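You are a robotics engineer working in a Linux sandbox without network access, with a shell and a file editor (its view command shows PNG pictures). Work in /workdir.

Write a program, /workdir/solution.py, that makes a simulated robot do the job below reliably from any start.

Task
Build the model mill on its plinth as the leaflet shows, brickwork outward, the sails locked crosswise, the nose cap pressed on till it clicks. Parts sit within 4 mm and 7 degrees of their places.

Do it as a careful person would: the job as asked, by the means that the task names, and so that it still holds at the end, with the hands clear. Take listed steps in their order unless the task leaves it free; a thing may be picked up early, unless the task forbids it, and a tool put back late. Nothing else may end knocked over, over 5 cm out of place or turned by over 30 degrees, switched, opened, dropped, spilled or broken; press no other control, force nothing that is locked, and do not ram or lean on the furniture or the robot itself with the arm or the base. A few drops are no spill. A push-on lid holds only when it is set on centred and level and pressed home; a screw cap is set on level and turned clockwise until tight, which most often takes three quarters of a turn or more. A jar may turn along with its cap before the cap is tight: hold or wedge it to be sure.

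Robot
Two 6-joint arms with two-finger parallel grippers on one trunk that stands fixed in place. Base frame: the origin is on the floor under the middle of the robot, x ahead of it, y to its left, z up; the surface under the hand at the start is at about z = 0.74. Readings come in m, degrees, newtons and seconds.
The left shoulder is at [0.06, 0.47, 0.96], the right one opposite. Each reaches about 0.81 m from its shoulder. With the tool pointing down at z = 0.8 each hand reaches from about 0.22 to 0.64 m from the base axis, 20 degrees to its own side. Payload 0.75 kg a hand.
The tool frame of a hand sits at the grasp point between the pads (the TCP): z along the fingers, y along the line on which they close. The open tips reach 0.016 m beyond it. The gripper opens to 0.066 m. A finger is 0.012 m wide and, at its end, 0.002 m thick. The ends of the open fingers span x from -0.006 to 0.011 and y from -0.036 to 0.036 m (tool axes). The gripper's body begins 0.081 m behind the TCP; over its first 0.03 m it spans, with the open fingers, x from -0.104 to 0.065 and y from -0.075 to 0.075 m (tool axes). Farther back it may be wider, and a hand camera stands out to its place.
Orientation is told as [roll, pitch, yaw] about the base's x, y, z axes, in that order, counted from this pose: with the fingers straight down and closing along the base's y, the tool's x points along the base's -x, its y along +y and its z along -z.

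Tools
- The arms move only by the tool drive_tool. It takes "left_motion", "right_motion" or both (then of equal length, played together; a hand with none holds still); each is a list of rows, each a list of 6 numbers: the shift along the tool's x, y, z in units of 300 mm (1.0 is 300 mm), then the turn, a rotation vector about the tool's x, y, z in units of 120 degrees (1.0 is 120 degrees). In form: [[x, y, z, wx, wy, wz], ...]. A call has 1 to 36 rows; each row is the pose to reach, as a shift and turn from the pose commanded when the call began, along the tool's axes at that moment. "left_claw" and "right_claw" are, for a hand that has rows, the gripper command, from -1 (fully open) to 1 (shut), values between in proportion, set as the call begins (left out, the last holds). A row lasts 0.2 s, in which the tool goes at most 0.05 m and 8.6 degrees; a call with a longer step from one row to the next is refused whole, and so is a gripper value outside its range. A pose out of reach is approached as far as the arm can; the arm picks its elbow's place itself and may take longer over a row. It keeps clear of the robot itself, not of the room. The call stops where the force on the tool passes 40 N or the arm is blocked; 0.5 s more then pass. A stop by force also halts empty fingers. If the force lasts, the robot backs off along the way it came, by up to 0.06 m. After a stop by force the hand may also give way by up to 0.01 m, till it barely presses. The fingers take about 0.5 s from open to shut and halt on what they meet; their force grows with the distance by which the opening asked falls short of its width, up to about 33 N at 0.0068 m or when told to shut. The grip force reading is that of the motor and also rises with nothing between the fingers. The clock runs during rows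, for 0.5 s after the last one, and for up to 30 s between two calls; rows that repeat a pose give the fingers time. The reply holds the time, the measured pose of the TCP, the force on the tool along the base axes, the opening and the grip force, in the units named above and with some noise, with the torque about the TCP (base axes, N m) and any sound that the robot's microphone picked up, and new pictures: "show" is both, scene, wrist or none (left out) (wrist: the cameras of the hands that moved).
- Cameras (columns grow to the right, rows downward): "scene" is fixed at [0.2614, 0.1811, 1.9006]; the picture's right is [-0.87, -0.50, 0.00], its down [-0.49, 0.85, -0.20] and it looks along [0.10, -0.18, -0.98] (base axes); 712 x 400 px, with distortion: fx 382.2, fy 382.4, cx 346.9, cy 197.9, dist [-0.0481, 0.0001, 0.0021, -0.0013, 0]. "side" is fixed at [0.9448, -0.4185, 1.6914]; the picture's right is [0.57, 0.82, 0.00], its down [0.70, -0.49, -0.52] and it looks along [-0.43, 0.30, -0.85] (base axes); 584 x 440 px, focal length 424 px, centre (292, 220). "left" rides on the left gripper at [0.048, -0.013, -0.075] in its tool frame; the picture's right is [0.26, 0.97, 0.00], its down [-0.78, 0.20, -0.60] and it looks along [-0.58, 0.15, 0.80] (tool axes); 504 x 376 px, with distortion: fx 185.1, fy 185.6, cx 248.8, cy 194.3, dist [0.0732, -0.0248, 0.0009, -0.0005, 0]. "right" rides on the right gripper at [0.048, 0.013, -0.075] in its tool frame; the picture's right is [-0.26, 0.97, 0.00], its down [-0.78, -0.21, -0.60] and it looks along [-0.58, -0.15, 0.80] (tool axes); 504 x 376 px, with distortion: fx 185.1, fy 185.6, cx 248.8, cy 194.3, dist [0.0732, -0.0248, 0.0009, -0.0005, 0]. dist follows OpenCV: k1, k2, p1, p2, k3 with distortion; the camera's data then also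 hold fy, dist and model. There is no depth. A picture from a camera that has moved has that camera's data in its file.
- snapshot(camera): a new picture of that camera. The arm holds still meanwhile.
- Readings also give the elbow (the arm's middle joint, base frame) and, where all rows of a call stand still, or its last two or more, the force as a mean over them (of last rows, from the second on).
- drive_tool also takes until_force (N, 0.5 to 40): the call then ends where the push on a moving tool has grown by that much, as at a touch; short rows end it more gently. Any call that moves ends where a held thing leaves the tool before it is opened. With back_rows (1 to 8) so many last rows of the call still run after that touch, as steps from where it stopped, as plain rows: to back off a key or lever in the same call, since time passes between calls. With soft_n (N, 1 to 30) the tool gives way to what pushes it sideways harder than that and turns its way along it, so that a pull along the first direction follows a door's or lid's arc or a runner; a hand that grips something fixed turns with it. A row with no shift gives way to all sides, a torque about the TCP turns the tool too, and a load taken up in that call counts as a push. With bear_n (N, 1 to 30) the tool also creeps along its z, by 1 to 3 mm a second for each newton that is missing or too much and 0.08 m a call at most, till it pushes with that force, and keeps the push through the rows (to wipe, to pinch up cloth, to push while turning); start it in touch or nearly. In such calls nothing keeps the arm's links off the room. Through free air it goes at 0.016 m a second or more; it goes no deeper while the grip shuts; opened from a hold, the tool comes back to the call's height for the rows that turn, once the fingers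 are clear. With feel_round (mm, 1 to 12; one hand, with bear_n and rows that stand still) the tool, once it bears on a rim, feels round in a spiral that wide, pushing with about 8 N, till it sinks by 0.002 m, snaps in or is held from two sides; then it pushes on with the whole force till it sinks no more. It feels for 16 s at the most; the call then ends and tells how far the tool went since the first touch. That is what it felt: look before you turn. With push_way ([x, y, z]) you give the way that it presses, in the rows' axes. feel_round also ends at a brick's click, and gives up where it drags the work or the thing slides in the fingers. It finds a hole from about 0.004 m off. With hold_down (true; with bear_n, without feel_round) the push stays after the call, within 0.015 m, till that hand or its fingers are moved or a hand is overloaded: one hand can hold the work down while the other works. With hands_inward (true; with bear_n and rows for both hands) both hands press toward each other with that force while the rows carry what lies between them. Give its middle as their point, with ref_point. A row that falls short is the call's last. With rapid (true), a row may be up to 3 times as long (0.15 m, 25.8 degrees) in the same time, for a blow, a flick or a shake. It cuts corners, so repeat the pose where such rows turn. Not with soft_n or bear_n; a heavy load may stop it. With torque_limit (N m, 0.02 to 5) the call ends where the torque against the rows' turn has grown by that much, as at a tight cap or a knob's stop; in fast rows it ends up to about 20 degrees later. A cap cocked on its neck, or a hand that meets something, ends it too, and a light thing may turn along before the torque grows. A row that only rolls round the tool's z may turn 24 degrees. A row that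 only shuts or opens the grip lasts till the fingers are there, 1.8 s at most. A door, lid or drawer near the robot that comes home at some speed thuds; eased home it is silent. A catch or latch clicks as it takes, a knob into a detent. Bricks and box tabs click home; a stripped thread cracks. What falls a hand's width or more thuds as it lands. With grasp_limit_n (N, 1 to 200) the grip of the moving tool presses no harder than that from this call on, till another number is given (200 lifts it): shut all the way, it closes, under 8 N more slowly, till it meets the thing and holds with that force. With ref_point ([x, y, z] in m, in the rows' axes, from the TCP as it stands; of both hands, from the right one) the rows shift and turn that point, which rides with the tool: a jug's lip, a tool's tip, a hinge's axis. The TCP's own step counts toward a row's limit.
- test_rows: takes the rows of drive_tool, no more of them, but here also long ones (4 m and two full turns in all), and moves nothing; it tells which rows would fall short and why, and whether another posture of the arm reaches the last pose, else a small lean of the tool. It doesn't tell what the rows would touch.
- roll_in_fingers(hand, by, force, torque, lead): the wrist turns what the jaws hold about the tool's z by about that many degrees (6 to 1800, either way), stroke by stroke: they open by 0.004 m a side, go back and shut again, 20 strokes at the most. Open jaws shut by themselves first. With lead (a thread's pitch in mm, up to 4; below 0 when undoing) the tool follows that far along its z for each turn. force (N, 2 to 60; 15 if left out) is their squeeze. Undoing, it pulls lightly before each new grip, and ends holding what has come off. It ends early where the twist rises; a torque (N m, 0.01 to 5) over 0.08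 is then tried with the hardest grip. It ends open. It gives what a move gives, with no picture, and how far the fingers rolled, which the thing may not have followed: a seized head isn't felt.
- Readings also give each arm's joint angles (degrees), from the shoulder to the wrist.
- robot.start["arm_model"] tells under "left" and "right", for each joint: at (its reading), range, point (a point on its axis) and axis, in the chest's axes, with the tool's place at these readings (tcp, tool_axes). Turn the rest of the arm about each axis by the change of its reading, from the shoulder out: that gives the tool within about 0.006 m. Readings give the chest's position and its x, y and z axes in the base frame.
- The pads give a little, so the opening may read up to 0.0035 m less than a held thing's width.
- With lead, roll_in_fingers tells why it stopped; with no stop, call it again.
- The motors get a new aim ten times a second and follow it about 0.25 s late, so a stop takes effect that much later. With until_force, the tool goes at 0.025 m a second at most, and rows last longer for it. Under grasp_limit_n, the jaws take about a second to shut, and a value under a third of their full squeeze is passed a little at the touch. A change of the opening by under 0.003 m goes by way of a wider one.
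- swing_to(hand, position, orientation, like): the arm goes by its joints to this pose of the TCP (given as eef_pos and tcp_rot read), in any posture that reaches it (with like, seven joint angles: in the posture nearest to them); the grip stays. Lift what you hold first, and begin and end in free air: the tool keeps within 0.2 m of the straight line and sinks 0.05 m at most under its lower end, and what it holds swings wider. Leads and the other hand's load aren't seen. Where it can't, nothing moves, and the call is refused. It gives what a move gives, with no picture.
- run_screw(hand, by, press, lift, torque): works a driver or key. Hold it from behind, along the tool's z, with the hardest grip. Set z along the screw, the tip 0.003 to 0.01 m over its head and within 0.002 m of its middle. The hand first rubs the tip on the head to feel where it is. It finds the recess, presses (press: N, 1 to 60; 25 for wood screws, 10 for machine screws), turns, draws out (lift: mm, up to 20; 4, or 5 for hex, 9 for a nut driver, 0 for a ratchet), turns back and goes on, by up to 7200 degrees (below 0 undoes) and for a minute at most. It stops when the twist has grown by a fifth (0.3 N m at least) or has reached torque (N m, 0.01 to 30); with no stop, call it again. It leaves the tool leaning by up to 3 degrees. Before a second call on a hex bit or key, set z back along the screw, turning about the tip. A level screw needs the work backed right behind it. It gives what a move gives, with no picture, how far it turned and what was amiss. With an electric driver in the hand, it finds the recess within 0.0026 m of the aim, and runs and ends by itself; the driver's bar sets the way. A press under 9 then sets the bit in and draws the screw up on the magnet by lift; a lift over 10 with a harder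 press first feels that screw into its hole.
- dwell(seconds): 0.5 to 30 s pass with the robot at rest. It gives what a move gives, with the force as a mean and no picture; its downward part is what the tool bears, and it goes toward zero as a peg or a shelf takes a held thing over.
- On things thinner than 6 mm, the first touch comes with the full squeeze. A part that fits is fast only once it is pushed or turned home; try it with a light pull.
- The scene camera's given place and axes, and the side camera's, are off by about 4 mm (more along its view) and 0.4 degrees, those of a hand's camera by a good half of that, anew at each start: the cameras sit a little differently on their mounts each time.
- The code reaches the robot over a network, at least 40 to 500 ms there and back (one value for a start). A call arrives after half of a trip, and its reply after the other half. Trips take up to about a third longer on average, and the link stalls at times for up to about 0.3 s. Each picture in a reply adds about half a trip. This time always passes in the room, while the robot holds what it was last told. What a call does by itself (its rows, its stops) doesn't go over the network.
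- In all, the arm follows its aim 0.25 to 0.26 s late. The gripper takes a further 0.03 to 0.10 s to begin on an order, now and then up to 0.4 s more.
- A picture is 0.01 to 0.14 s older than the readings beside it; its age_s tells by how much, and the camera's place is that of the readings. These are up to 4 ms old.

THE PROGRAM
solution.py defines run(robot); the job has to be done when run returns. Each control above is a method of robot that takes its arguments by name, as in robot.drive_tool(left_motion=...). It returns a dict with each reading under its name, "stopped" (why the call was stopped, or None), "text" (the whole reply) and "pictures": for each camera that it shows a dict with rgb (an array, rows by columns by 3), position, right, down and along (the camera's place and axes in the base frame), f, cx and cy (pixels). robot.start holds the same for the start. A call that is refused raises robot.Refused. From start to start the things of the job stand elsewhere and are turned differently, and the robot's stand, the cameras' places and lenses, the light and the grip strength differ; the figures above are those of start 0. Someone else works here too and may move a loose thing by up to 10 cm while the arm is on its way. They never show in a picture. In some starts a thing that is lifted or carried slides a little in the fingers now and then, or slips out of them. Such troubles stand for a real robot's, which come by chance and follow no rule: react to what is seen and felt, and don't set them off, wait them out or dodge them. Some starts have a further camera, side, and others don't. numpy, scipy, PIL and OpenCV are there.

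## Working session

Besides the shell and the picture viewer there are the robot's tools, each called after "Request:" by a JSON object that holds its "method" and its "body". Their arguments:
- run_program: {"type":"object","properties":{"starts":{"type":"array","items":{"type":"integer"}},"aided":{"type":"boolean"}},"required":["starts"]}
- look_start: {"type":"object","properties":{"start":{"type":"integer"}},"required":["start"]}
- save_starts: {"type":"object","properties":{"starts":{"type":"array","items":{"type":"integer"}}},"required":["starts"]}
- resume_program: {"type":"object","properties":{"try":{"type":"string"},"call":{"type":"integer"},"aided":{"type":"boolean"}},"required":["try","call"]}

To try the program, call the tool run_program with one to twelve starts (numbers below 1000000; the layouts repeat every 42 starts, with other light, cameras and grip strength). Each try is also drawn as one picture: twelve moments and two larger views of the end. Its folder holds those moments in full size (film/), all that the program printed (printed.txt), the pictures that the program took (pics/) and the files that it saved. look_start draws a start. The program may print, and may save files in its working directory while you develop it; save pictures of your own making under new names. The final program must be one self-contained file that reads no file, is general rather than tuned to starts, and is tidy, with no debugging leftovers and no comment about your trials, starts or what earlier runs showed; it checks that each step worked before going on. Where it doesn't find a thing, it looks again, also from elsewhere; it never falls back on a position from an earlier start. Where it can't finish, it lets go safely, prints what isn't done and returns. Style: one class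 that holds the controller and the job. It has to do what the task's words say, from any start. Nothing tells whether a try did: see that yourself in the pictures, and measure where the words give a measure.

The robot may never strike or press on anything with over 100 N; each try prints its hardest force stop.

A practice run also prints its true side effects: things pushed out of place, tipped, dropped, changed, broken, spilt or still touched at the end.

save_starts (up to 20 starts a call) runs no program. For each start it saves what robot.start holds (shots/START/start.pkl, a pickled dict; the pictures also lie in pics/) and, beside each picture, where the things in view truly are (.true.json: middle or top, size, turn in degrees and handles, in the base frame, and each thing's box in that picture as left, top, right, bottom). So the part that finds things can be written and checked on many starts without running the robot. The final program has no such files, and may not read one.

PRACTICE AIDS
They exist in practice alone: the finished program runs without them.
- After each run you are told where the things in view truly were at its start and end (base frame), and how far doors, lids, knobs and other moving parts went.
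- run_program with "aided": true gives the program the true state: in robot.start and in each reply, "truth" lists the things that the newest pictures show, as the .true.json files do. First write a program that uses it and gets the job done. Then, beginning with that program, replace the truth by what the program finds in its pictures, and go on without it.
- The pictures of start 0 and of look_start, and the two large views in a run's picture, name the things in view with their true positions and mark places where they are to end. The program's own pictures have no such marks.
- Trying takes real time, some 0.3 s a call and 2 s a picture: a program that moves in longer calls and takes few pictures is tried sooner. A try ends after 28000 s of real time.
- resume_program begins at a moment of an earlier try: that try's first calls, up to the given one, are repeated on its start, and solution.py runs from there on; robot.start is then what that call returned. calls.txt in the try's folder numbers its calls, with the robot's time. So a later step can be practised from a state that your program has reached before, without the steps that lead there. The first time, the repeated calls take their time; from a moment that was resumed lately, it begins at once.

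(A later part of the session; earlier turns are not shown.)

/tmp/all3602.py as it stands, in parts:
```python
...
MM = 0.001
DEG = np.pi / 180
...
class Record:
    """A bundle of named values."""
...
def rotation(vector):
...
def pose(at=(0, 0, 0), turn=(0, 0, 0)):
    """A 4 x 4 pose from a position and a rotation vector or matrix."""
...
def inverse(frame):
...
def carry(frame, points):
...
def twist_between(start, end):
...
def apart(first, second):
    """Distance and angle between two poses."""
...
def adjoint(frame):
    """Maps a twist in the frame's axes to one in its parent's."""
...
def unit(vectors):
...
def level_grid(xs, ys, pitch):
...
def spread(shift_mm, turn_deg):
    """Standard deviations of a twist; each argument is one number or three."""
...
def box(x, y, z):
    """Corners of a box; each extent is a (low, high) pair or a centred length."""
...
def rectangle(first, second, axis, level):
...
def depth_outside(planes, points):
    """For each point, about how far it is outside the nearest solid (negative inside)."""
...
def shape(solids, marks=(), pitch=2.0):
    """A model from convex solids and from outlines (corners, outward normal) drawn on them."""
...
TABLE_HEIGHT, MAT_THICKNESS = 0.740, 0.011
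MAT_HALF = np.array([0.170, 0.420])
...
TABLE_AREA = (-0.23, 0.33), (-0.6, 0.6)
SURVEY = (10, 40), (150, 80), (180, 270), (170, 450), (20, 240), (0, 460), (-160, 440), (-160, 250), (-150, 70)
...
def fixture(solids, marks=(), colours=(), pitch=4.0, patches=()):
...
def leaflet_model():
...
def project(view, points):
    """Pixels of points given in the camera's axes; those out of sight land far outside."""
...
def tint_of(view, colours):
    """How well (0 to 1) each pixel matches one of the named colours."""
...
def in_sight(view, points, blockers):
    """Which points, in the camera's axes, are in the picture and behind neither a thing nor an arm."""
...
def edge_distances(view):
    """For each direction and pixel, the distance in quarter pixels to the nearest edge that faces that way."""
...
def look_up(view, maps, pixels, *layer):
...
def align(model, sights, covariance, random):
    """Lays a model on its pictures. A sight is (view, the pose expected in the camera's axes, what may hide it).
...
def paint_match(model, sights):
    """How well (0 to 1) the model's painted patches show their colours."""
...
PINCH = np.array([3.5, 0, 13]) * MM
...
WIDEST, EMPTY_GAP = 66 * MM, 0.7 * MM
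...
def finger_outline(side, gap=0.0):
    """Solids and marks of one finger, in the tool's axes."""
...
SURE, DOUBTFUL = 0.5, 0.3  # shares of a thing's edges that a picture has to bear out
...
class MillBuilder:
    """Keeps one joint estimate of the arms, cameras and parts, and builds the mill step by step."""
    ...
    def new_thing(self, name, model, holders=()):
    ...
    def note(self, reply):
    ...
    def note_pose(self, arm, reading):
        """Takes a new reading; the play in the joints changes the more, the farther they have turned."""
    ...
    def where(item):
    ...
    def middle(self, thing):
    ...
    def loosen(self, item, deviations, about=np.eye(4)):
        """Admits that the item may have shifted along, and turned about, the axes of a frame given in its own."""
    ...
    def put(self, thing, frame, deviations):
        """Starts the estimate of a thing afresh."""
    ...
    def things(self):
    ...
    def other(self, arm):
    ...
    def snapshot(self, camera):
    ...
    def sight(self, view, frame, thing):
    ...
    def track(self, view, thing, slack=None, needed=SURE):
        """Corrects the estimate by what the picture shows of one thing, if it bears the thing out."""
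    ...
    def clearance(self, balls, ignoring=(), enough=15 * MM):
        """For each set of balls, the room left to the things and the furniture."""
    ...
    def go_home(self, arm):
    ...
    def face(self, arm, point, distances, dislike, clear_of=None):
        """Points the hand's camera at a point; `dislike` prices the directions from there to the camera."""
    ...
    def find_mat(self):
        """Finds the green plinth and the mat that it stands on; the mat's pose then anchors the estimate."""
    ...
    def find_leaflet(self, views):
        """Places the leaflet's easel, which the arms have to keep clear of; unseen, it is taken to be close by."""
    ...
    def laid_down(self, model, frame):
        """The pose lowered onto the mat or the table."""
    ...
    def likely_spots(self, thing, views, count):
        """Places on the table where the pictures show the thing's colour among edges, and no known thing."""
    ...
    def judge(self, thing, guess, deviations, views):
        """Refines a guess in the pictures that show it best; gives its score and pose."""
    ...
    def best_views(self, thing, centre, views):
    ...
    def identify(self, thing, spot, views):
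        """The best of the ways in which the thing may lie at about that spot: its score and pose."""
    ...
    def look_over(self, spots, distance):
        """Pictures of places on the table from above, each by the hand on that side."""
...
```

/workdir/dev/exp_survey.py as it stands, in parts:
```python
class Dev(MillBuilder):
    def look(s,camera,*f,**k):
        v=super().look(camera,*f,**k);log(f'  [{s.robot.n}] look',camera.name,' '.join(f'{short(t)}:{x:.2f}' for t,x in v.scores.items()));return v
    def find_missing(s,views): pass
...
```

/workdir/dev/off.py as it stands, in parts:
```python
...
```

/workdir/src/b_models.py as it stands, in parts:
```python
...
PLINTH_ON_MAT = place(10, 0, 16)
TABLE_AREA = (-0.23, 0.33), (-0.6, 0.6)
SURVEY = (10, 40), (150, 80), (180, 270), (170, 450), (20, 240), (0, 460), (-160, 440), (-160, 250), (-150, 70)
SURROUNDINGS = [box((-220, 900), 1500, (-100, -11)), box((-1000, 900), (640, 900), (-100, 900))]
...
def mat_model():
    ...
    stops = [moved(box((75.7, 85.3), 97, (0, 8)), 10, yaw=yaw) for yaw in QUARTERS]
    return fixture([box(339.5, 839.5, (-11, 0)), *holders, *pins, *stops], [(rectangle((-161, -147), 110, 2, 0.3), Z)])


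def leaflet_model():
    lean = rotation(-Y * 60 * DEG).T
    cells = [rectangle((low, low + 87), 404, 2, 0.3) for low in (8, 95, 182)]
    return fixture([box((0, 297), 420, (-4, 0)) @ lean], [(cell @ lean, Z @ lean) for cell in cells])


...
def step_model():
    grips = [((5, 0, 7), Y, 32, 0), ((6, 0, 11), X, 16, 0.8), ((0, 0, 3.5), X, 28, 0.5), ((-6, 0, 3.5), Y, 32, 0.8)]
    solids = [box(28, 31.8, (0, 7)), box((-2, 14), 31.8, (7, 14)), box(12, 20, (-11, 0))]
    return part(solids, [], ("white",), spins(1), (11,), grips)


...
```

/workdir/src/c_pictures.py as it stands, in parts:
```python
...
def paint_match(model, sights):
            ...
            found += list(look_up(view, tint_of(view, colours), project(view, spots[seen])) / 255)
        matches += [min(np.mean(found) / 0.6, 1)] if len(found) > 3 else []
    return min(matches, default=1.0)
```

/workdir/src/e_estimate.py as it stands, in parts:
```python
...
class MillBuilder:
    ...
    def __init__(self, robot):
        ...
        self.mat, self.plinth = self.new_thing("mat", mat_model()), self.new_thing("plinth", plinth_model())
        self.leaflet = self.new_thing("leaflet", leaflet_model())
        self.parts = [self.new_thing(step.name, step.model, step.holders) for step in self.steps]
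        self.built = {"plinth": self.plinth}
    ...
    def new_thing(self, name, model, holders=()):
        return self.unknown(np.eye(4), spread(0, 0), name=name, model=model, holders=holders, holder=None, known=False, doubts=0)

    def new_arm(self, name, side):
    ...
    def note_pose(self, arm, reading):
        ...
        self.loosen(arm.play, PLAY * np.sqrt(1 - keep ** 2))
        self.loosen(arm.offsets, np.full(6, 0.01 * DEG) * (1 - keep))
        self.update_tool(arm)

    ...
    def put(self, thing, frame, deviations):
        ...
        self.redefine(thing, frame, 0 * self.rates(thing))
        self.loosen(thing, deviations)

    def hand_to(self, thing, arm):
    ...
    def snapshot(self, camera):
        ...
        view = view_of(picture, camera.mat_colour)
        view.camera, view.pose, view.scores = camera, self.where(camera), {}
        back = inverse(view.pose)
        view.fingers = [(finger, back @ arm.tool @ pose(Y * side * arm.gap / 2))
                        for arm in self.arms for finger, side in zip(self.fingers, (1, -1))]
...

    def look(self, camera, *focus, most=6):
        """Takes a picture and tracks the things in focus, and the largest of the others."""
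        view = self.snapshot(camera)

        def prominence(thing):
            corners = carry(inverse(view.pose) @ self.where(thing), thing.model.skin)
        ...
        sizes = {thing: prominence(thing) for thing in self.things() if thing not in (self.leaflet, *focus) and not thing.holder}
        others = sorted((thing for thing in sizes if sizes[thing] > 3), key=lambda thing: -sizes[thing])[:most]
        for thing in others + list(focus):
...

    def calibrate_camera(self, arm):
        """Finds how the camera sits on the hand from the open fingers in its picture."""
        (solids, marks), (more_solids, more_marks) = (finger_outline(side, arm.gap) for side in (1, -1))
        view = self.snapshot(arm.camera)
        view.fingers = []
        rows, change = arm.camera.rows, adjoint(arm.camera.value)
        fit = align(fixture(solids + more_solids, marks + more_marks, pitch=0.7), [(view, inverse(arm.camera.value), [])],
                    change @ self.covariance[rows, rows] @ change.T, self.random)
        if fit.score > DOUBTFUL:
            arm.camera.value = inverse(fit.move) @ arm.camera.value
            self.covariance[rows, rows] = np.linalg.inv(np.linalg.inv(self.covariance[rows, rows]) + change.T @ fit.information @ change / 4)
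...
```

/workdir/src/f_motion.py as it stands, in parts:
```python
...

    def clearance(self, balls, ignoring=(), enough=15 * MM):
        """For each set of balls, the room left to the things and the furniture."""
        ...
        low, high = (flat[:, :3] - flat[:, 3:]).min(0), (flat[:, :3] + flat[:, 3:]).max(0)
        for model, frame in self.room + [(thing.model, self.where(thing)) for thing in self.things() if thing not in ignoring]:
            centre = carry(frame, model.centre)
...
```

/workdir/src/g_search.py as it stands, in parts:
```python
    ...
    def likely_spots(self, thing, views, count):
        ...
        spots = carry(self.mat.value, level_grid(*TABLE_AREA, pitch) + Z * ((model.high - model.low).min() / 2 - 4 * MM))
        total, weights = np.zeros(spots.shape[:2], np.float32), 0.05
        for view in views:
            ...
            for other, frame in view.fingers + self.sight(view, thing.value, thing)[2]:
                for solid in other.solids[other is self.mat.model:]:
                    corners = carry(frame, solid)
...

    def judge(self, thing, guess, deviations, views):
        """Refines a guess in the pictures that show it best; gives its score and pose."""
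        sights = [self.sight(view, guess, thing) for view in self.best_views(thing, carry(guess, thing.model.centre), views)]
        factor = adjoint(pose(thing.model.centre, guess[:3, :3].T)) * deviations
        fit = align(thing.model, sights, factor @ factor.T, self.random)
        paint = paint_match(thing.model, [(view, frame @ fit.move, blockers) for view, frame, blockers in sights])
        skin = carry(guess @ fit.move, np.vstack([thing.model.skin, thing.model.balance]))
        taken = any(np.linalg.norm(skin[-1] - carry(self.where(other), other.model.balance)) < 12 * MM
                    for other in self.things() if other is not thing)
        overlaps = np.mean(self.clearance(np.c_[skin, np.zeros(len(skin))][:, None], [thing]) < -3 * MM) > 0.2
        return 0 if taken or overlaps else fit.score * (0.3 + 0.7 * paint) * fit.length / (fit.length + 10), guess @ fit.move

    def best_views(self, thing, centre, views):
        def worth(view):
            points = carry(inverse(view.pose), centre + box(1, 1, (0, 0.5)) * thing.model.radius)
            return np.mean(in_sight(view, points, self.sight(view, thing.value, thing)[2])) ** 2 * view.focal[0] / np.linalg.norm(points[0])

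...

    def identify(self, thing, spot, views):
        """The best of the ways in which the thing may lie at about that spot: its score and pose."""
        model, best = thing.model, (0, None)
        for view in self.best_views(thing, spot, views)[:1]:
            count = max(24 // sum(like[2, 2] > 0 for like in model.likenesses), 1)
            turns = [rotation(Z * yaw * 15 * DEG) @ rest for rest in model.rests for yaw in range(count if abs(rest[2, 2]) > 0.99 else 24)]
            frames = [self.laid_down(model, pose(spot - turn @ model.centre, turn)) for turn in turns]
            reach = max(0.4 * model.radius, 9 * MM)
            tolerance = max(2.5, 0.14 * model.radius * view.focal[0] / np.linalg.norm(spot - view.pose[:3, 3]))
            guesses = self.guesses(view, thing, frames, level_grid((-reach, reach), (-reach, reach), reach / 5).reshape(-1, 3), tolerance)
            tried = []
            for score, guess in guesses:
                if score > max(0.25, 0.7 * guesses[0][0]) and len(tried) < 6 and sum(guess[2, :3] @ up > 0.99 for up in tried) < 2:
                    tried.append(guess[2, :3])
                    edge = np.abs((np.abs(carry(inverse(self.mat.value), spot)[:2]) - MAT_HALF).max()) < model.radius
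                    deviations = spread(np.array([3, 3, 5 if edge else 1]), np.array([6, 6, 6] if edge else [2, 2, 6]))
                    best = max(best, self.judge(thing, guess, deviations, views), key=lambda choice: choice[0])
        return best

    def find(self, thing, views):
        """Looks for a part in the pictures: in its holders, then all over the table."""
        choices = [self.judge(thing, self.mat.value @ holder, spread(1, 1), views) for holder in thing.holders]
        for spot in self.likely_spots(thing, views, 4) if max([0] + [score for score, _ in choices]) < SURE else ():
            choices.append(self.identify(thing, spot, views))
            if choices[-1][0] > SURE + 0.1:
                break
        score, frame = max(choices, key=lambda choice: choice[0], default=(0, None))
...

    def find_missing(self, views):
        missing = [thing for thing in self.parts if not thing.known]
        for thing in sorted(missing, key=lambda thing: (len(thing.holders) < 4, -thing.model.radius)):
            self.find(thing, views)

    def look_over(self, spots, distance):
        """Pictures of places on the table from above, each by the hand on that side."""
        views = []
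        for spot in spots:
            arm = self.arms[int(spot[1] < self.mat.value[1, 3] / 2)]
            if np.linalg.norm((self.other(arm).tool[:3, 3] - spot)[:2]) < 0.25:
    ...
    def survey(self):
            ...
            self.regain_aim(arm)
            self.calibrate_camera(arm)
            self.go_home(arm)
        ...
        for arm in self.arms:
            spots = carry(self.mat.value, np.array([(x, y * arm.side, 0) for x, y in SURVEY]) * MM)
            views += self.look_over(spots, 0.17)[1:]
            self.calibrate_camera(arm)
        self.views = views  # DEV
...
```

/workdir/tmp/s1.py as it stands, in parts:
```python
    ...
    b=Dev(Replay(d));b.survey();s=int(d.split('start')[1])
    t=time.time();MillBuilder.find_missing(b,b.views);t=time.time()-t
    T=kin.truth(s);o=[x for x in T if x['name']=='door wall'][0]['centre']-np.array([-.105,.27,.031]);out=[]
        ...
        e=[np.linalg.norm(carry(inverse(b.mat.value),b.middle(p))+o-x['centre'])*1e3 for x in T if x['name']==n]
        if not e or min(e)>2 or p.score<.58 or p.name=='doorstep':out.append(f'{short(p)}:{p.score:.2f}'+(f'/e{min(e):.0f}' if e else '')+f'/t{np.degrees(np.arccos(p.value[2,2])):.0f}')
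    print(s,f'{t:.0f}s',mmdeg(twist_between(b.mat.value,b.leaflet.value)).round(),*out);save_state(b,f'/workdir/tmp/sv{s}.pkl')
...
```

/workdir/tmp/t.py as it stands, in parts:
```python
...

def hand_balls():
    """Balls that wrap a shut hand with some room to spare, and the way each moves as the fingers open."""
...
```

View /workdir/tmp/b.png

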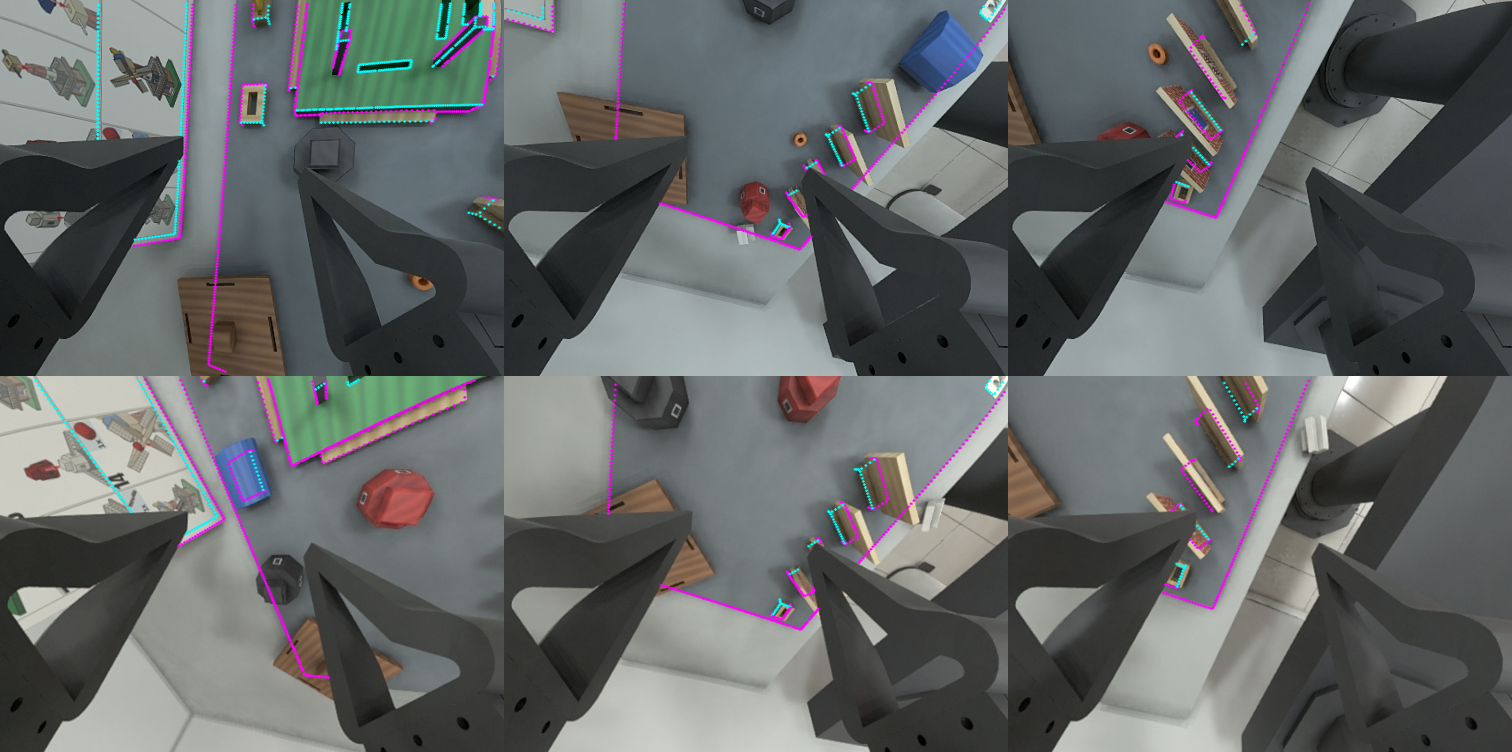

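```bash
cd /workdir && python3 - <<'E'
from ed import *
method('calibrate_camera','''
    def calibrate_camera(self, arm):
        """Finds how the camera sits on the hand from the open fingers in its picture."""
        view = self.snapshot(arm.camera)
        view.fingers = []
        self.put(self.jaws, np.eye(4), spread(0, 0))
        self.loosen(self.jaws, spread(0.15, 0.5), pose(PINCH))
        self.jaws.holder = arm
        return self.track(view, self.jaws, needed=DOUBTFUL).score > DOUBTFUL
''')
sub('''        self.leaflet = self.new_thing("leaflet", leaflet_model())
''','''        self.leaflet, self.jaws = self.new_thing("leaflet", leaflet_model()), self.new_thing("jaws", jaws_model())
''')
sub('''def hand_balls():''','''def jaws_model():
    (solids, marks), (more_solids, more_marks) = (finger_outline(side, WIDEST) for side in (1, -1))
    return fixture(solids + more_solids, marks + more_marks, pitch=0.7)


def hand_balls():''')
sub('''        self.loosen(arm.offsets, np.full(6, 0.01 * DEG) * (1 - keep))
''','''        self.loosen(arm.offsets, np.array([0.02, 0.02, 0.03, 0.06, 0.06, 0.08]) * DEG * (1 - keep))
        self.loosen(arm.base, spread(0.2, 0.01) * (1 - keep))
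''')
sub('''    def look(self, camera, *focus, most=6):
        """Takes a picture and tracks the things in focus, and the largest of the others."""
        view = self.snapshot(camera)

''','''    def look(self, camera, *focus):
        return self.study(self.snapshot(camera), *focus)

    def study(self, view, *focus, most=6):
        """Tracks the things in focus, and the largest of the others."""
''')
sub('''view.camera, view.pose, view.scores = camera, self.where(camera), {}
''','''view.camera, view.pose, view.scores = camera, self.where(camera), {}
        view.reading = camera.holder and camera.holder.reading
''')
sub('''    def calibrate_camera''','''    def study_again(self, views):
        """Goes over earlier pictures with what has become known since."""
        for view in views:
            arm = view.camera.holder
            if arm:
                reading = arm.reading
                self.note_pose(arm, view.reading)
            view.pose = self.where(view.camera)
            self.study(view, most=9)
            if arm:
                self.note_pose(arm, reading)

    def calibrate_camera''')
method('find_missing','''
    def find_missing(self, views):
        """Looks for the large parts first; they then help to place the pictures in which the rest is sought."""
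        for least, needed in ((30 * MM, SURE + 0.1), (0, SURE - 0.1)):
            for thing in sorted(self.parts, key=lambda thing: (len(thing.holders) < 4, -thing.model.radius)):
                if not thing.known and thing.model.radius > least:
                    self.find(thing, views, needed, anywhere=not least or not thing.holders)
            if least:
                self.study_again(views)
''')
method('find','''
    def find(self, thing, views, needed, anywhere):
        """Looks for a part in the pictures: in its holders, then all over the table."""
        choices = [self.judge(thing, self.mat.value @ holder, spread(1.5, 1.5), views) for holder in thing.holders]
        choices = [(score + 0.1, frame) for score, frame in choices if score > DOUBTFUL] + [(0, None)]
        for spot in self.likely_spots(thing, views, 4) if anywhere and max(score for score, _ in choices) < SURE + 0.1 else ():
            choices.append(self.identify(thing, spot, views))
            if choices[-1][0] > SURE + 0.2:
                break
        score, frame = max(choices, key=lambda choice: choice[0])
        thing.score = score  # DEV
        if score > needed:
            self.put(thing, frame, spread(2, min(0.1 / thing.model.radius, 5)))
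''')
sub('''        self.loosen(thing, deviations)
''','''        self.loosen(thing, deviations, pose(thing.model.centre))
''')
sub('''    return fixture([box(339.5, 839.5, (-11, 0)), *holders, *pins, *stops], [(rectangle((-161, -147), 110, 2, 0.3), Z)])''',
'''    label = (-161, -147), 110
    return fixture([box(339.5, 839.5, (-11, 0)), box(*label, (-1, -0.5)), *holders, *pins, *stops], [(rectangle(*label, 2, 0.3), Z)])''')
sub('''                for solid in other.solids[other is self.mat.model:]:''','''                for solid in other.solids[bare if other is self.mat.model else 0:]:''')
sub('''        total, weights = np.zeros(spots''','''        bare = 1 if model.colours[0] == "white" else 2  # the mat's label counts as bare mat unless the thing is white too
        total, weights = np.zeros(spots''')
sub("rectangle((low, low + 87), 404, 2, 0.3) for low in (8, 95, 182)","rectangle((low, low + 85), 404, 2, 0.3) for low in (8, 93, 178)")
sub("box(12, 20, (-11, 0))]","np.vstack([box(11, 20, (-9, 0)), box(8.5, 17.5, (-11, -1))])]")
sub('''    def look(s,camera,*f,**k):
        v=super().look(camera,*f,**k);''','''    def look(s,camera,*f,**k):
        v=super().look(camera,*f,**k);''','dev/exp_survey.py')
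E
cat > tmp/s1.sh <<'E'
cd /workdir; python3 tmp/s1.py a runs/015_start{0,2,3,7} > tmp/o1 2>&1 & python3 tmp/s1.py b runs/015_start{10,12,31,36} > tmp/o2 2>&1; wait; cat tmp/o1 tmp/o2
E
sed -i "s/if not e or min(e)>2 or p.score<.58 or p.name=='doorstep'/if (e and min(e)>2.5) or p.score<.62 or p.name=='doorstep' or p.value[2,2]<.95/" tmp/s1.py; bash tmp/s1.sh
```

```text
0 28s [221.  -2.  -4.  -0.   0.  -1.] doorwall:0.76/e49/t1 leftwall:0.58/e576/t162 door:0.71/e767/t14 deck:0.74/e3/t3 lighsail:0.63/t87
2 39s [234.  40.  -2.   0.   0.  -0.] leftwall:0.40/e895/t0 door:0.84/e1/t3 backrail:0.61/e4/t6 leftrail:0.75/e3/t1 fronrail:0.55/e2/t1 medistor:0.49/e8/t13 head:0.54/e4/t1 darksail:0.60/t1
3 18s [236.  12.  -4.  -0.   1.  -9.] door:0.85/e1/t0 narrstor:0.77/e10/t11
7 36s [210.  13.  -4.  -0.   1.   0.] leftwall:0.44/e591/t58 door:0.64/e1/t89 widestor:0.56/e1/t1
10 32s [236. -55.  -3.  -0.   0.   7.] leftwall:0.48/e1/t0 door:0.69/e905/t70 narrstor:0.60/e3/t1
12 20s [192.   2.  -3.  -0.   0.  -1.] door:0.73/e1/t58 deck:0.61/e0/t0
31 20s [ 218. -109.   -3.   -0.    0.    6.] door:0.65/e643/t46
36 22s [232.  44.  -4.  -0.   1.  -5.] backwall:0.91/e3/t1 door:0.47/e830/t52 roof:0.79/e0/t31
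```

```bash
cd /workdir && cat > tmp/s3.py <<'E'
import sys;sys.path.insert(0,'/workdir/dev')
import off
from off import *
Dev=use('exp_survey')['Dev'];off.log=lambda *a:0
I=[]
class D(Dev):
    def judge(s,t,g,dv,V):
        r=super().judge(t,g,dv,V)
        if t.name in names:J.append((t,r))
        return r
for a in sys.argv[1:]:
    d,*names=a.split(':');J=[]
    b=D(Replay(d if '/' in d else 'runs/015_start'+d));b.survey();MillBuilder.find_missing(b,b.views)
    seen=[]
    for t,(sc,f) in sorted(J,key=lambda j:-j[1][0]):
        if any(np.linalg.norm(f[:3,3]-p)<.03 and t is u for u,p in seen) or sum(t is u for u,p in seen)>=2:continue
        seen.append((t,f[:3,3]));old=t.value;t.value=f;V=b.best_views(t,b.middle(t),b.views);S=[b.sight(v,f,t) for v in V]
        print(d,t.name,round(sc,2),(carry(inverse(b.mat.value),b.middle(t))*1e3).round(),[(v.camera.name[0],round(float(align(t.model,[x],np.diag(spread(.01,.01)**2),b.random).score),2),round(float(paint_match(t.model,[x])),2)) for v,x in zip(V,S)])
        I+=([overlay(b,v,2.2,[t],(b.middle(t),36,36)) for v in V]+[np.zeros((9,9,3),np.uint8)]*3)[:3];t.value=old
montage(I,9,'/workdir/tmp/a.png')
E
python3 tmp/s3.py "0:doorstep:door wall" "7:left window wall" "10:doorstep" "36:doorstep" "2:medium storey"
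```

```text
0 doorstep 0.71 [  59. -434.    3.] [('r', 0.66, 1.0), ('r', 0.76, 1.0), ('s', 0.83, 1.0)]
0 door wall 0.66 [-104.  221.   28.] [('l', 0.45, 1.0), ('l', 0.32, 1.0), ('s', 0.49, 1.0)]
0 door wall 0.64 [-104.  271.   33.] [('l', 0.59, 1.0), ('s', 0.51, 1.0), ('s', 0.74, 0.35)]
0 doorstep 0.15 [-108.  386.    9.] [('l', 0.14, 1.0), ('l', 0.13, 1.0), ('l', 0.13, 1.0)]
7 left window wall 0.44 [  76. -393.   16.] [('r', 0.3, 1.0), ('s', 0.21, 1.0), ('s', 0.26, 1.0)]
7 left window wall 0.37 [  65. -306.   28.] [('r', 0.5, 1.0), ('r', 0.32, 1.0), ('s', 0.06, 1.0)]
10 doorstep 0.69 [ 133. -414.   18.] [('r', 0.84, 1.0), ('r', 0.48, 1.0), ('s', 0.75, 1.0)]
10 doorstep 0.53 [-191.  430.    2.] [('l', 0.65, 1.0), ('l', 0.41, 1.0), ('l', 0.53, 1.0)]
36 doorstep 0.47 [ 303. -271.   -2.] [('s', 0.54, 1.0), ('r', 0.54, 1.0), ('r', 0.51, 1.0)]
36 doorstep 0.27 [-222. -607.    1.] [('r', 0.36, 1.0), ('r', 0.23, 1.0)]
2 medium storey 0.54 [-124. -455.   13.] [('r', 0.31, 1.0), ('r', 0.68, 1.0), ('r', 0.66, 1.0)]
2 medium storey 0.39 [-125. -440.   13.] [('r', 0.36, 1.0), ('r', 0.45, 1.0), ('r', 0.33, 1.0)]
```

View /workdir/tmp/a.png

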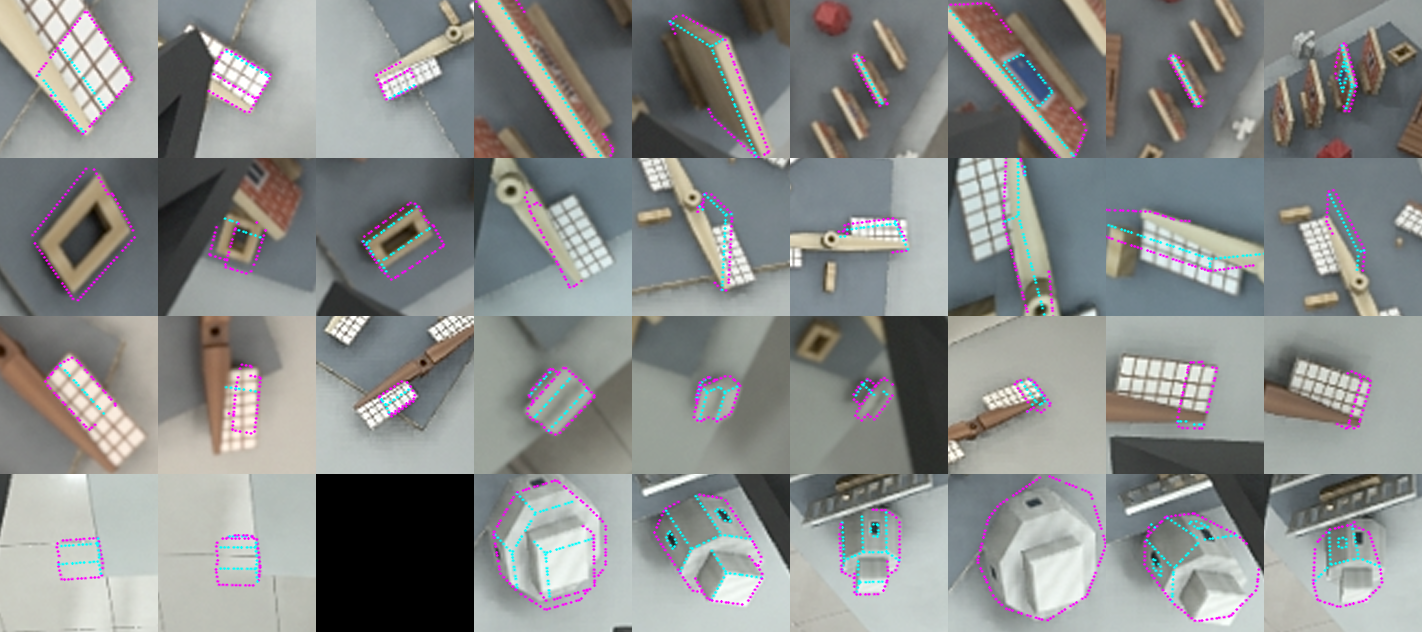

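```bash
cd /workdir && cat > tmp/s4.py <<'E'
import sys;sys.path.insert(0,'/workdir/dev')
import off
from off import *
Dev=use('exp_survey')['Dev'];off.log=lambda *a:0
class D(Dev):
    def study(s,v,*a,**k):
        p=v.pose;s.o=[];super().study(v,*a,**k)
        if v.camera.name==sys.argv[2]:print(mmdeg(twist_between(p,v.pose)),*s.o)
        return v
    def track(s,v,t,*a,**k):
        f=super().track(v,t,*a,**k)
        if hasattr(s,'o') and f.length:d,a=apart(np.eye(4),f.move);s.o.append(f'{short(t)[:6]}:{f.score:.2f}/{d*1e3:.0f}')
        return f
b=D(Replay('runs/015_start'+sys.argv[1]));b.survey();MillBuilder.find_missing(b,b.views)
montage([overlay(b,v,1)[:250] for v in b.views if v.camera.name==sys.argv[2]],3,'/workdir/tmp/a.png')
E
python3 tmp/s4.py 0 left
```

```text
[-0.7  5.3  3.7  0.5 -1.5  1.3] mat:0.54/5 plin:0.74/1
[ 1.6 -4.3  1.2  0.1  0.7  0. ] mat:0.78/6 plin:0.78/1
[ 1.   1.7  0.5 -0.2  0.1 -0.3] mat:0.53/1
[0. 0. 0. 0. 0. 0.] mat:0.49/2
[0. 0. 0. 0. 0. 0.] mat:0.49/2
[0. 0. 0. 0. 0. 0.] mat:0.37/4
[-0.5  3.5 -4.1 -0.1 -0.1 -0.3] mat:0.64/5
[0. 0. 0. 0. 0. 0.] mat:0.45/1
[ 0.6 -0.9 -0.1 -0.3 -0.   0.1] mat:0.57/1 plin:0.72/0
[-0.7 -0.6 -0.5 -0.  -0.2  0. ] mat:0.87/1 plin:0.80/1 widest:0.73/2 narrst:0.78/1 roof:0.70/1 deck:0.62/2
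[ 0.2  0.5  0.4  0.1  0.1 -0.2] mat:0.56/1 deck:0.73/1 widest:0.67/2 righwa:0.77/2 narrst:0.68/1
[ 0.   0.2 -0.2  0.1  0.  -0.2] mat:0.63/2 deck:0.32/2 doorwa:0.29/2 widest:0.50/1 narrst:0.54/0
[ 0.2 -0.1 -1.9 -0.2 -0.  -0.4] mat:0.74/2 deck:0.67/1 doorwa:0.81/2 backwa:0.81/2 righwa:0.72/1 narrst:0.73/1 widest:0.54/0
[ 0.1  0.2 -0.5 -0.1 -0.1  0.1] deck:0.77/0 mat:0.56/0 righwa:0.42/1 doorwa:0.26/1
[ 0.4  0.3  0.2 -0.1  0.1  0. ] mat:0.65/1
[ 0.3 -0.6  0.8  0.1  0.  -0. ] mat:0.49/1 deck:0.71/1 doorwa:0.61/1 righwa:0.66/2 backwa:0.67/3
[ 0.3 -0.4  1.2 -0.1  0.   0. ] mat:0.65/1 backwa:0.84/1 doorwa:0.91/0 righwa:0.81/1 narrst:0.52/1 plin:0.73/0
```

View /workdir/tmp/a.png

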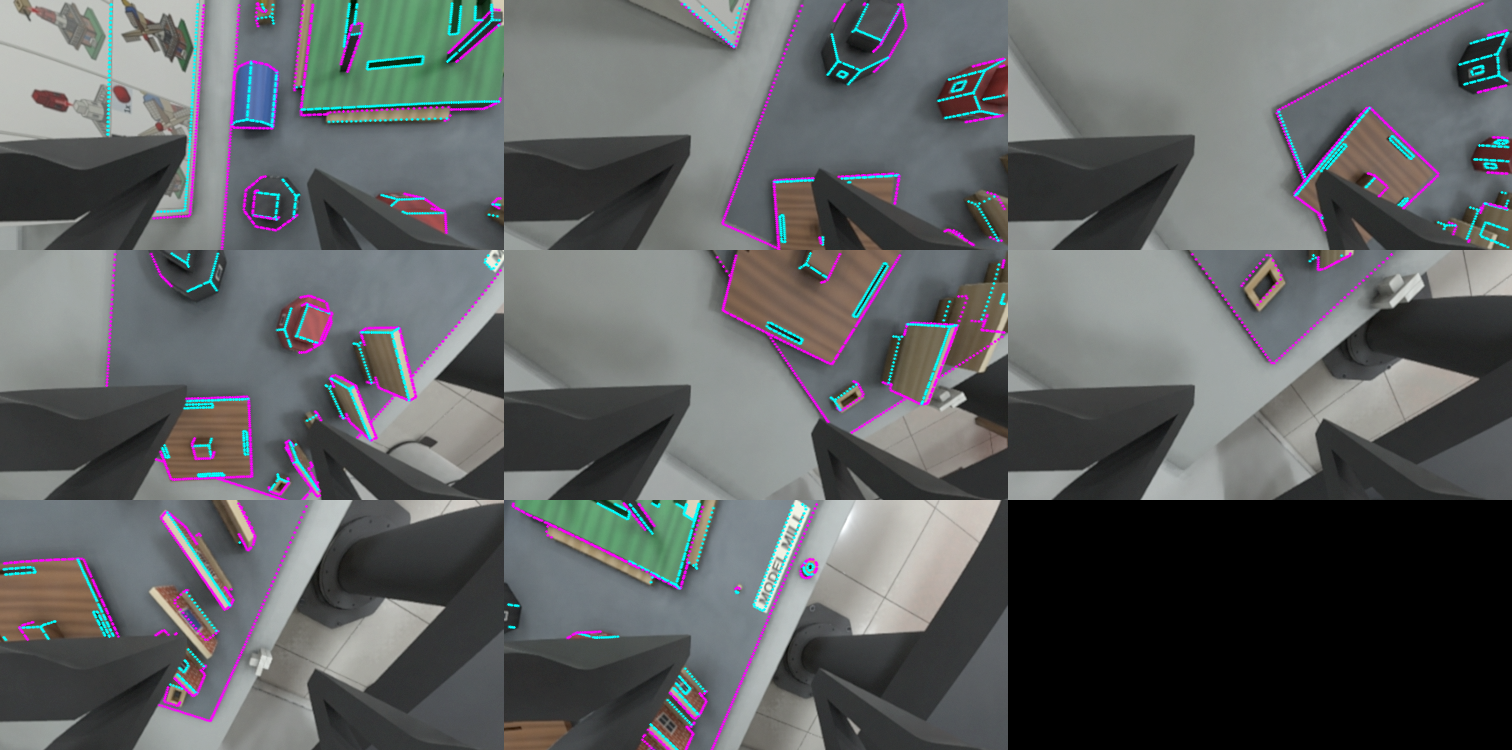

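```bash
cd /workdir && python3 - <<'E'
from ed import *
method('likely_spots','''
    def unexplained(self, view, thing):
        """The pixels that show none of the other known things."""
        free = np.ones(view.rgb.shape[:2], np.uint8)
        bare = 1 if thing.model.colours[0] == "white" else 2  # the mat's label counts as bare mat unless the thing is white too
        for other, frame in view.fingers + self.sight(view, thing.value, thing)[2]:
            for solid in other.solids[bare if other is self.mat.model else 0:]:
                corners = carry(frame, solid)
                if corners[:, 2].min() > 0:
                    cv2.fillConvexPoly(free, cv2.convexHull(np.int32(project(view, corners))), 0)
        return cv2.erode(free, np.ones((3, 3), np.uint8), iterations=2 if view.camera.holder else 1)

    def likely_spots(self, thing, views, count):
        """Places on the table where the pictures show the thing's colour among edges, and no known thing."""
        model, pitch = thing.model, 5 * MM
        spots = carry(self.mat.value, level_grid(*TABLE_AREA, pitch) + Z * ((model.high - model.low).min() / 2 - 4 * MM))
        total, weights = 0, 0.05
        for view in views:
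            points = carry(inverse(view.pose), spots)
            pixels, scale = project(view, points), view.focal[0] / np.linalg.norm(points, axis=2)
            seen = in_sight(Record(**{**vars(view), "fingers": []}), points.reshape(-1, 3), []).reshape(scale.shape)
            steep = np.maximum(unit(view.pose[:3, 3] - spots)[..., 2], 0) ** 2
            weight = seen * look_up(view, self.unexplained(view, thing), pixels) * np.minimum(scale * MM, 1) * steep
            busy = np.mean(look_up(view, edge_distances(view), pixels, slice(None)) < 3.2 * scale * min(model.radius, 30 * MM) + 4, 0)
            total = total + weight * busy ** 3 * look_up(view, tint_of(view, model.colours[:1]), pixels) / 255
            weights = weights + weight
        likelihood = cv2.GaussianBlur(np.float32(total / weights), (0, 0), 0.3 * model.radius / pitch)
        balls = np.insert(spots.reshape(-1, 1, 3), 3, 0, 2)
        likelihood[self.clearance(balls, [thing, self.mat], furniture=False).reshape(scale.shape) < 0.5 * min(model.radius, 24 * MM)] = 0
        likelihood[(np.abs(carry(inverse(self.leaflet.value), spots) - 0.2 * X) < 0.21).all(2)] = 0
        for spot in thing.false_spots:
            likelihood[np.linalg.norm(spots - spot, axis=2) < 25 * MM] *= 0.2
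        for _ in range(count):
            best = np.unravel_index(likelihood.argmax(), likelihood.shape)
            if likelihood[best] > 0.02:
                yield spots[best]
            likelihood[np.linalg.norm(spots - spots[best], axis=2) < max(model.radius, 30 * MM)] = 0
''')
sub("def clearance(self, balls, ignoring=(), enough=15 * MM):","def clearance(self, balls, ignoring=(), enough=15 * MM, furniture=True):")
sub("in self.room + [(thing.model","in self.room * furniture + [(thing.model")
sub("holder=None, known=False, doubts=0)","holder=None,\n                            known=False, doubts=0, false_spots=[])")
method('judge','''
    def judge(self, thing, guess, deviations, views):
        """Refines a guess in the pictures that show it best; gives its score and pose."""
        model = thing.model
        sights = [self.sight(view, guess, thing) for view in self.best_views(thing, carry(guess, model.centre), views)]
        factor = adjoint(pose(model.centre, guess[:3, :3].T)) * deviations
        fit = align(model, sights, factor @ factor.T, self.random)
        frame = guess @ fit.move
        paint = paint_match(model, [self.sight(view, frame, thing) for view in views if model.patches])
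        for other in self.things():
            if other is not thing:
                inside = depth_outside(model.planes, carry(inverse(frame) @ self.where(other), other.model.skin)) < -3.5 * MM
                if inside.sum() > 2 or np.linalg.norm(carry(frame, model.centre) - self.middle(other)) < 9 * MM:
                    return 0, frame
        return fit.score * (0.3 + 0.7 * paint) * fit.length / (fit.length + 10), frame
''')
method('identify','''
    def identify(self, thing, spot, views):
        """The best of the ways in which the thing may lie at about that spot: its score and pose."""
        model, best = thing.model, (0, None)
        count = max(24 // sum(like[2, 2] > 0 for like in model.likenesses), 1)
        turns = [rotation(Z * yaw * 15 * DEG) @ rest for rest in model.rests for yaw in range(count if abs(rest[2, 2]) > 0.99 else 24)]
        deviations = spread(np.array([3, 3, 1.5]), np.array([2.5, 2.5, 6]))
        on_mat = carry(inverse(self.mat.value), spot)
        beyond = np.abs(on_mat[:2]) - MAT_HALF
        if abs(beyond.max()) < model.radius:
            outward = np.eye(3)[beyond.argmax()] * np.sign(on_mat)
            turns += [rotation(np.cross(Z, outward) * min(0.8 * MAT_THICKNESS / model.radius, 0.3)) @ turn for turn in turns]
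            deviations = spread(3, np.array([5, 5, 6]))
        frames = [self.laid_down(model, pose(spot - turn @ model.centre, turn)) for turn in turns]
        for view in self.best_views(thing, spot, views)[:1]:
            reach = max(0.4 * model.radius, 9 * MM)
            tolerance = max(2.5, 0.14 * model.radius * view.focal[0] / np.linalg.norm(spot - view.pose[:3, 3]))
            guesses = self.guesses(view, thing, frames, level_grid((-reach, reach), (-reach, reach), reach / 5).reshape(-1, 3), tolerance)
            tried = []
            for score, guess in guesses:
                if score > max(0.2, 0.7 * guesses[0][0]) and len(tried) < 8:
                    if all(np.trace(np.swapaxes(old @ model.likenesses, 1, 2)[:, :3, :3] @ guess[:3, :3], 0, 1, 2).max() < 2.86 for old in tried):
                        tried.append(guess)
                        best = max(best, self.judge(thing, guess, deviations, views), key=lambda choice: choice[0])
        return best
''')
sub("for spot in self.likely_spots(thing, views, 4)","for spot in self.likely_spots(thing, views, 5)")
sub("matches += [min(np.mean(found) / 0.6, 1)] if len(found) > 3 else []","matches += [min(np.mean(found) / 0.5, 1)] if len(found) > 3 else []")
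sub("key=lambda thing: -sizes[thing])[:most]","key=lambda thing: -sizes[thing] * (1 + 9 * (thing is self.plinth)))[:most]")
sub("TABLE_AREA = (-0.23, 0.33), (-0.6, 0.6)","TABLE_AREA = (-0.21, 0.33), (-0.57, 0.59)")
sub("rectangle((low, low + 85), 404, 2, 0.3) for low in (8, 93, 178)","rectangle((low, low + 85), 404, 2, 0.3) for low in (12, 97, 182)")
sub('''            spots = carry(self.mat.value, np.array([(x, y * arm.side, 0) for x, y in SURVEY]) * MM)
            views += self.look_over(spots, 0.17)[1:]
''','''            for way in ((0, 0.3, 1), (-1, -0.3, 0.7), (0.2, 1, 0.6), (-0.6, 0.6, 1)):
                way = unit(np.multiply(way, (1, arm.side, 1)))
                if self.face(arm, self.plinth.value[:3, 3], [0.11, 0.14], lambda ways: 6 * (1 - ways @ way)):
                    self.look(arm.camera)
            views += self.look_over(carry(self.mat.value, np.array([(x, y * arm.side, 0) for x, y in SURVEY]) * MM), 0.17)
            self.go_home(arm)
''')
sub("(10, 40), (150, 80), (180, 270), (170, 450), (20, 240), (0, 460), (-160, 440), (-160, 250), (-150, 70)","(-150, 70), (150, 80), (180, 270), (170, 450), (0, 460), (20, 220), (-160, 200), (-160, 330), (-160, 460)")
E
bash tmp/s1.sh
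```

```text
Traceback (most recent call last):
  File "/workdir/tmp/s1.py", line 9, in <module>
    b=Dev(Replay(d));b.survey();s=int(d.split('start')[1])
                     ~~~~~~~~^^
  File "/tmp/all3685.py", line 1377, in survey
    if self.face(arm, self.plinth.value[:3, 3], [0.11, 0.14], lambda ways: 6 * (1 - ways @ way)):
       ~~~~~~~~~^^^^^^^^^^^^^^^^^^^^^^^^^^^^^^^^^^^^^^^^^^^^^^^^^^^^^^^^^^^^^^^^^^^^^^^^^^^^^^^^
  File "/tmp/all3685.py", line 1198, in face
    self.travel(arm, postures[k])
    ~~~~~~~~~~~^^^^^^^^^^^^^^^^^^
  File "/tmp/all3685.py", line 1168, in travel
    self.follow(arm, np.vstack([path[:2].mean(0), path[1:-1], 0.3 * path[-2] + 0.7 * goal, goal]))
    ~~~~~~~~~~~^^^^^^^^^^^^^^^^^^^^^^^^^^^^^^^^^^^^^^^^^^^^^^^^^^^^^^^^^^^^^^^^^^^^^^^^^^^^^^^^^^^
  File "/tmp/all3685.py", line 1102, in follow
    return self.send(arm, aims + [aims[-1], self.aim_for(arm, postures[-1])], **options)
           ~~~~~~~~~^^^^^^^^^^^^^^^^^^^^^^^^^^^^^^^^^^^^^^^^^^^^^^^^^^^^^^^^^^^^^^^^^^^^
  File "/tmp/all3685.py", line 1069, in send
    reply = self.robot.drive_tool(**{f"{arm.name}_motion": np.array(rows).tolist()}, **options)
  File "/tmp/all3685.py", line 1429, in call
    if k0!=k or kw0.get('camera')!=kw.get('camera'):raise Diverged(f'call {s.n+1}: {k} {kw.get("camera")} vs {k0} {kw0.get("camera")}')
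                                                    ^^^^^^^^^^^^^^^^^^^^^^^^^^^^^^^^^^^^^^^^^^^^^^^^^^^^^^^^^^^^^^^^^^^^^^^^^^^^^^^^^^^
off.Diverged: call 18: drive_tool None vs snapshot left
Traceback (most recent call last):
  File "/workdir/tmp/s1.py", line 9, in <module>
    b=Dev(Replay(d));b.survey();s=int(d.split('start')[1])
                     ~~~~~~~~^^
  File "/tmp/all3686.py", line 1377, in survey
    if self.face(arm, self.plinth.value[:3, 3], [0.11, 0.14], lambda ways: 6 * (1 - ways @ way)):
       ~~~~~~~~~^^^^^^^^^^^^^^^^^^^^^^^^^^^^^^^^^^^^^^^^^^^^^^^^^^^^^^^^^^^^^^^^^^^^^^^^^^^^^^^^
  File "/tmp/all3686.py", line 1198, in face
    self.travel(arm, postures[k])
    ~~~~~~~~~~~^^^^^^^^^^^^^^^^^^
  File "/tmp/all3686.py", line 1168, in travel
    self.follow(arm, np.vstack([path[:2].mean(0), path[1:-1], 0.3 * path[-2] + 0.7 * goal, goal]))
    ~~~~~~~~~~~^^^^^^^^^^^^^^^^^^^^^^^^^^^^^^^^^^^^^^^^^^^^^^^^^^^^^^^^^^^^^^^^^^^^^^^^^^^^^^^^^^^
  File "/tmp/all3686.py", line 1102, in follow
    return self.send(arm, aims + [aims[-1], self.aim_for(arm, postures[-1])], **options)
           ~~~~~~~~~^^^^^^^^^^^^^^^^^^^^^^^^^^^^^^^^^^^^^^^^^^^^^^^^^^^^^^^^^^^^^^^^^^^^
  File "/tmp/all3686.py", line 1069, in send
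    reply = self.robot.drive_tool(**{f"{arm.name}_motion": np.array(rows).tolist()}, **options)
  File "/tmp/all3686.py", line 1429, in call
    if k0!=k or kw0.get('camera')!=kw.get('camera'):raise Diverged(f'call {s.n+1}: {k} {kw.get("camera")} vs {k0} {kw0.get("camera")}')
                                                    ^^^^^^^^^^^^^^^^^^^^^^^^^^^^^^^^^^^^^^^^^^^^^^^^^^^^^^^^^^^^^^^^^^^^^^^^^^^^^^^^^^^
off.Diverged: call 19: drive_tool None vs snapshot left
```

```bash
cd /workdir && cat >> dev/off.py <<'E'
def free_survey(cls,d,upto=999):
    b=cls(Replay(d));R=b.robot;done=set();b.views=[]
    while R.i+1<len(R.L) and R.n<upto:
        k,kw,r=R.L[R.i+1]
        if k!='snapshot':b.note(getattr(R,k)());continue
        c=[c for c in b.cameras+[a.camera for a in b.arms] if c.name==kw['camera']][0]
        if c.holder and c not in done:done.add(c);b.calibrate_camera(c.holder)
        elif not b.mat.known:b.find_mat();b.find_leaflet([b.look(c) for c in b.cameras])
        else:b.views.append(b.look(c))
    return b
def _hook(t,e,tb):
    for f in traceback.extract_tb(tb)[-4:]:print(' ',f.name,f.lineno,f.line[:150])
    print(t.__name__,e)
sys.excepthook=_hook
E
sed -i "s/b=Dev(Replay(d));b.survey()/b=free_survey(Dev,d)/" tmp/s1.py; sed -i "s/b=D(Replay(d if '\/' in d else 'runs\/015_start'+d));b.survey()/b=free_survey(D,d if '\/' in d else 'runs\/015_start'+d)/" tmp/s3.py; bash tmp/s1.sh
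```

```text
0 35s [220.  -2.  -5.  -0.   0.  -1.] door:0.56/e765/t78
2 29s [232.  40.  -4.  -0.   1.  -1.] door:0.88/e1/t3
3 25s [235.  11.  -5.  -0.   0.  -9.] door:0.87/e1/t1
7 48s [208.  13.  -5.  -0.   1.   0.] door:0.69/e1/t89 widestor:0.60/e1/t1
10 42s [235. -55.  -3.  -0.   0.   7.] door:0.66/e906/t83 deck:0.61/e1/t0
12 43s [191.   2.  -5.  -0.   0.  -1.] door:0.66/e1/t58 widestor:0.59/e1/t1
31 28s [ 217. -109.   -5.   -0.    0.    6.] door:0.74/e0/t47
36 29s [230.  44.  -5.  -0.   1.  -5.] door:0.65/e1/t57 roof:0.79/e1/t32
```

```bash
cd /workdir && python3 - <<'E'
from ed import *
sub('''        for view in self.best_views(thing, spot, views)[:1]:
            reach''','''        masks = {view: self.unexplained(view, thing) for view in self.best_views(thing, spot, views)}
        for view in list(masks)[:1]:
            reach''')
sub('''                        best = max(best, self.judge(thing, guess, deviations, views), key=lambda choice: choice[0])
''','''                        score, frame = self.judge(thing, guess, deviations, views)
                        new = max(look_up(seen, mask, project(seen, carry(inverse(seen.pose) @ frame, model.skin))).mean()
                                  for seen, mask in masks.items())
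                        best = max(best, (score * min(new / 0.6, 1), frame), key=lambda choice: choice[0])
''')
E
cat > tmp/p.py <<'E'
import sys;sys.path.insert(0,'/workdir/dev')
import off
from off import *
import cProfile,pstats
Dev=use('exp_survey')['Dev'];off.log=lambda *a:0
b=free_survey(Dev,'runs/015_start0')
cProfile.run('MillBuilder.find_missing(b,b.views)','/tmp/prof');pstats.Stats('/tmp/prof').strip_dirs().sort_stats('cumtime').print_stats(24);print([(t.name,t.score) for t in b.parts][4])
E
python3 tmp/p.py | tail -28 | cut -c1-110
```

```text
   ncalls  tottime  percall  cumtime  percall filename:lineno(function)
        1    0.000    0.000   44.288   44.288 {built-in method builtins.exec}
        1    0.000    0.000   44.288   44.288 <string>:1(<module>)
        1    0.000    0.000   44.288   44.288 all3725.py:1350(find_missing)
       21    0.007    0.000   41.998    2.000 all3725.py:1337(find)
       18    0.043    0.002   28.012    1.556 all3725.py:1308(identify)
      163    0.034    0.000   22.790    0.140 all3725.py:1285(judge)
      315    0.309    0.001   18.259    0.058 all3725.py:623(align)
    13753    2.294    0.000   14.320    0.001 all3725.py:508(in_sight)
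       18    0.782    0.043   12.042    0.669 all3725.py:1222(guesses)
     5855    1.067    0.000   11.171    0.002 all3725.py:524(visible_edges)
    88481    6.310    0.000    8.492    0.000 all3725.py:476(project)
      163    0.200    0.001    7.097    0.044 all3725.py:607(rough_move)
       28    0.305    0.011    6.140    0.219 all3725.py:1259(likely_spots)
     6152    0.936    0.000    5.282    0.001 all3725.py:597(edge_support)
    16987    1.926    0.000    4.446    0.000 all3725.py:592(look_up)
   270610    0.354    0.000    4.363    0.000 all3725.py:512(<genexpr>)
   649910    4.027    0.000    4.027    0.000 {method 'reduce' of 'numpy.ufunc' objects}
      804    0.013    0.000    3.993    0.005 all3725.py:626(edges_after)
   266683    0.222    0.000    3.990    0.000 fromnumeric.py:51(_wrapfunc)
   209153    0.332    0.000    3.990    0.000 fromnumeric.py:2241(clip)
    29468    1.677    0.000    3.804    0.000 all3725.py:257(hides)
     3891    1.498    0.000    3.674    0.001 all3725.py:556(find_edges)
   269313    2.495    0.000    3.522    0.000 _index_tricks_impl.py:344(__getitem__)
   208990    0.132    0.000    3.439    0.000 {method 'clip' of 'numpy.ndarray' objects}


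('doorstep', np.float64(0.3985969121095733))
```

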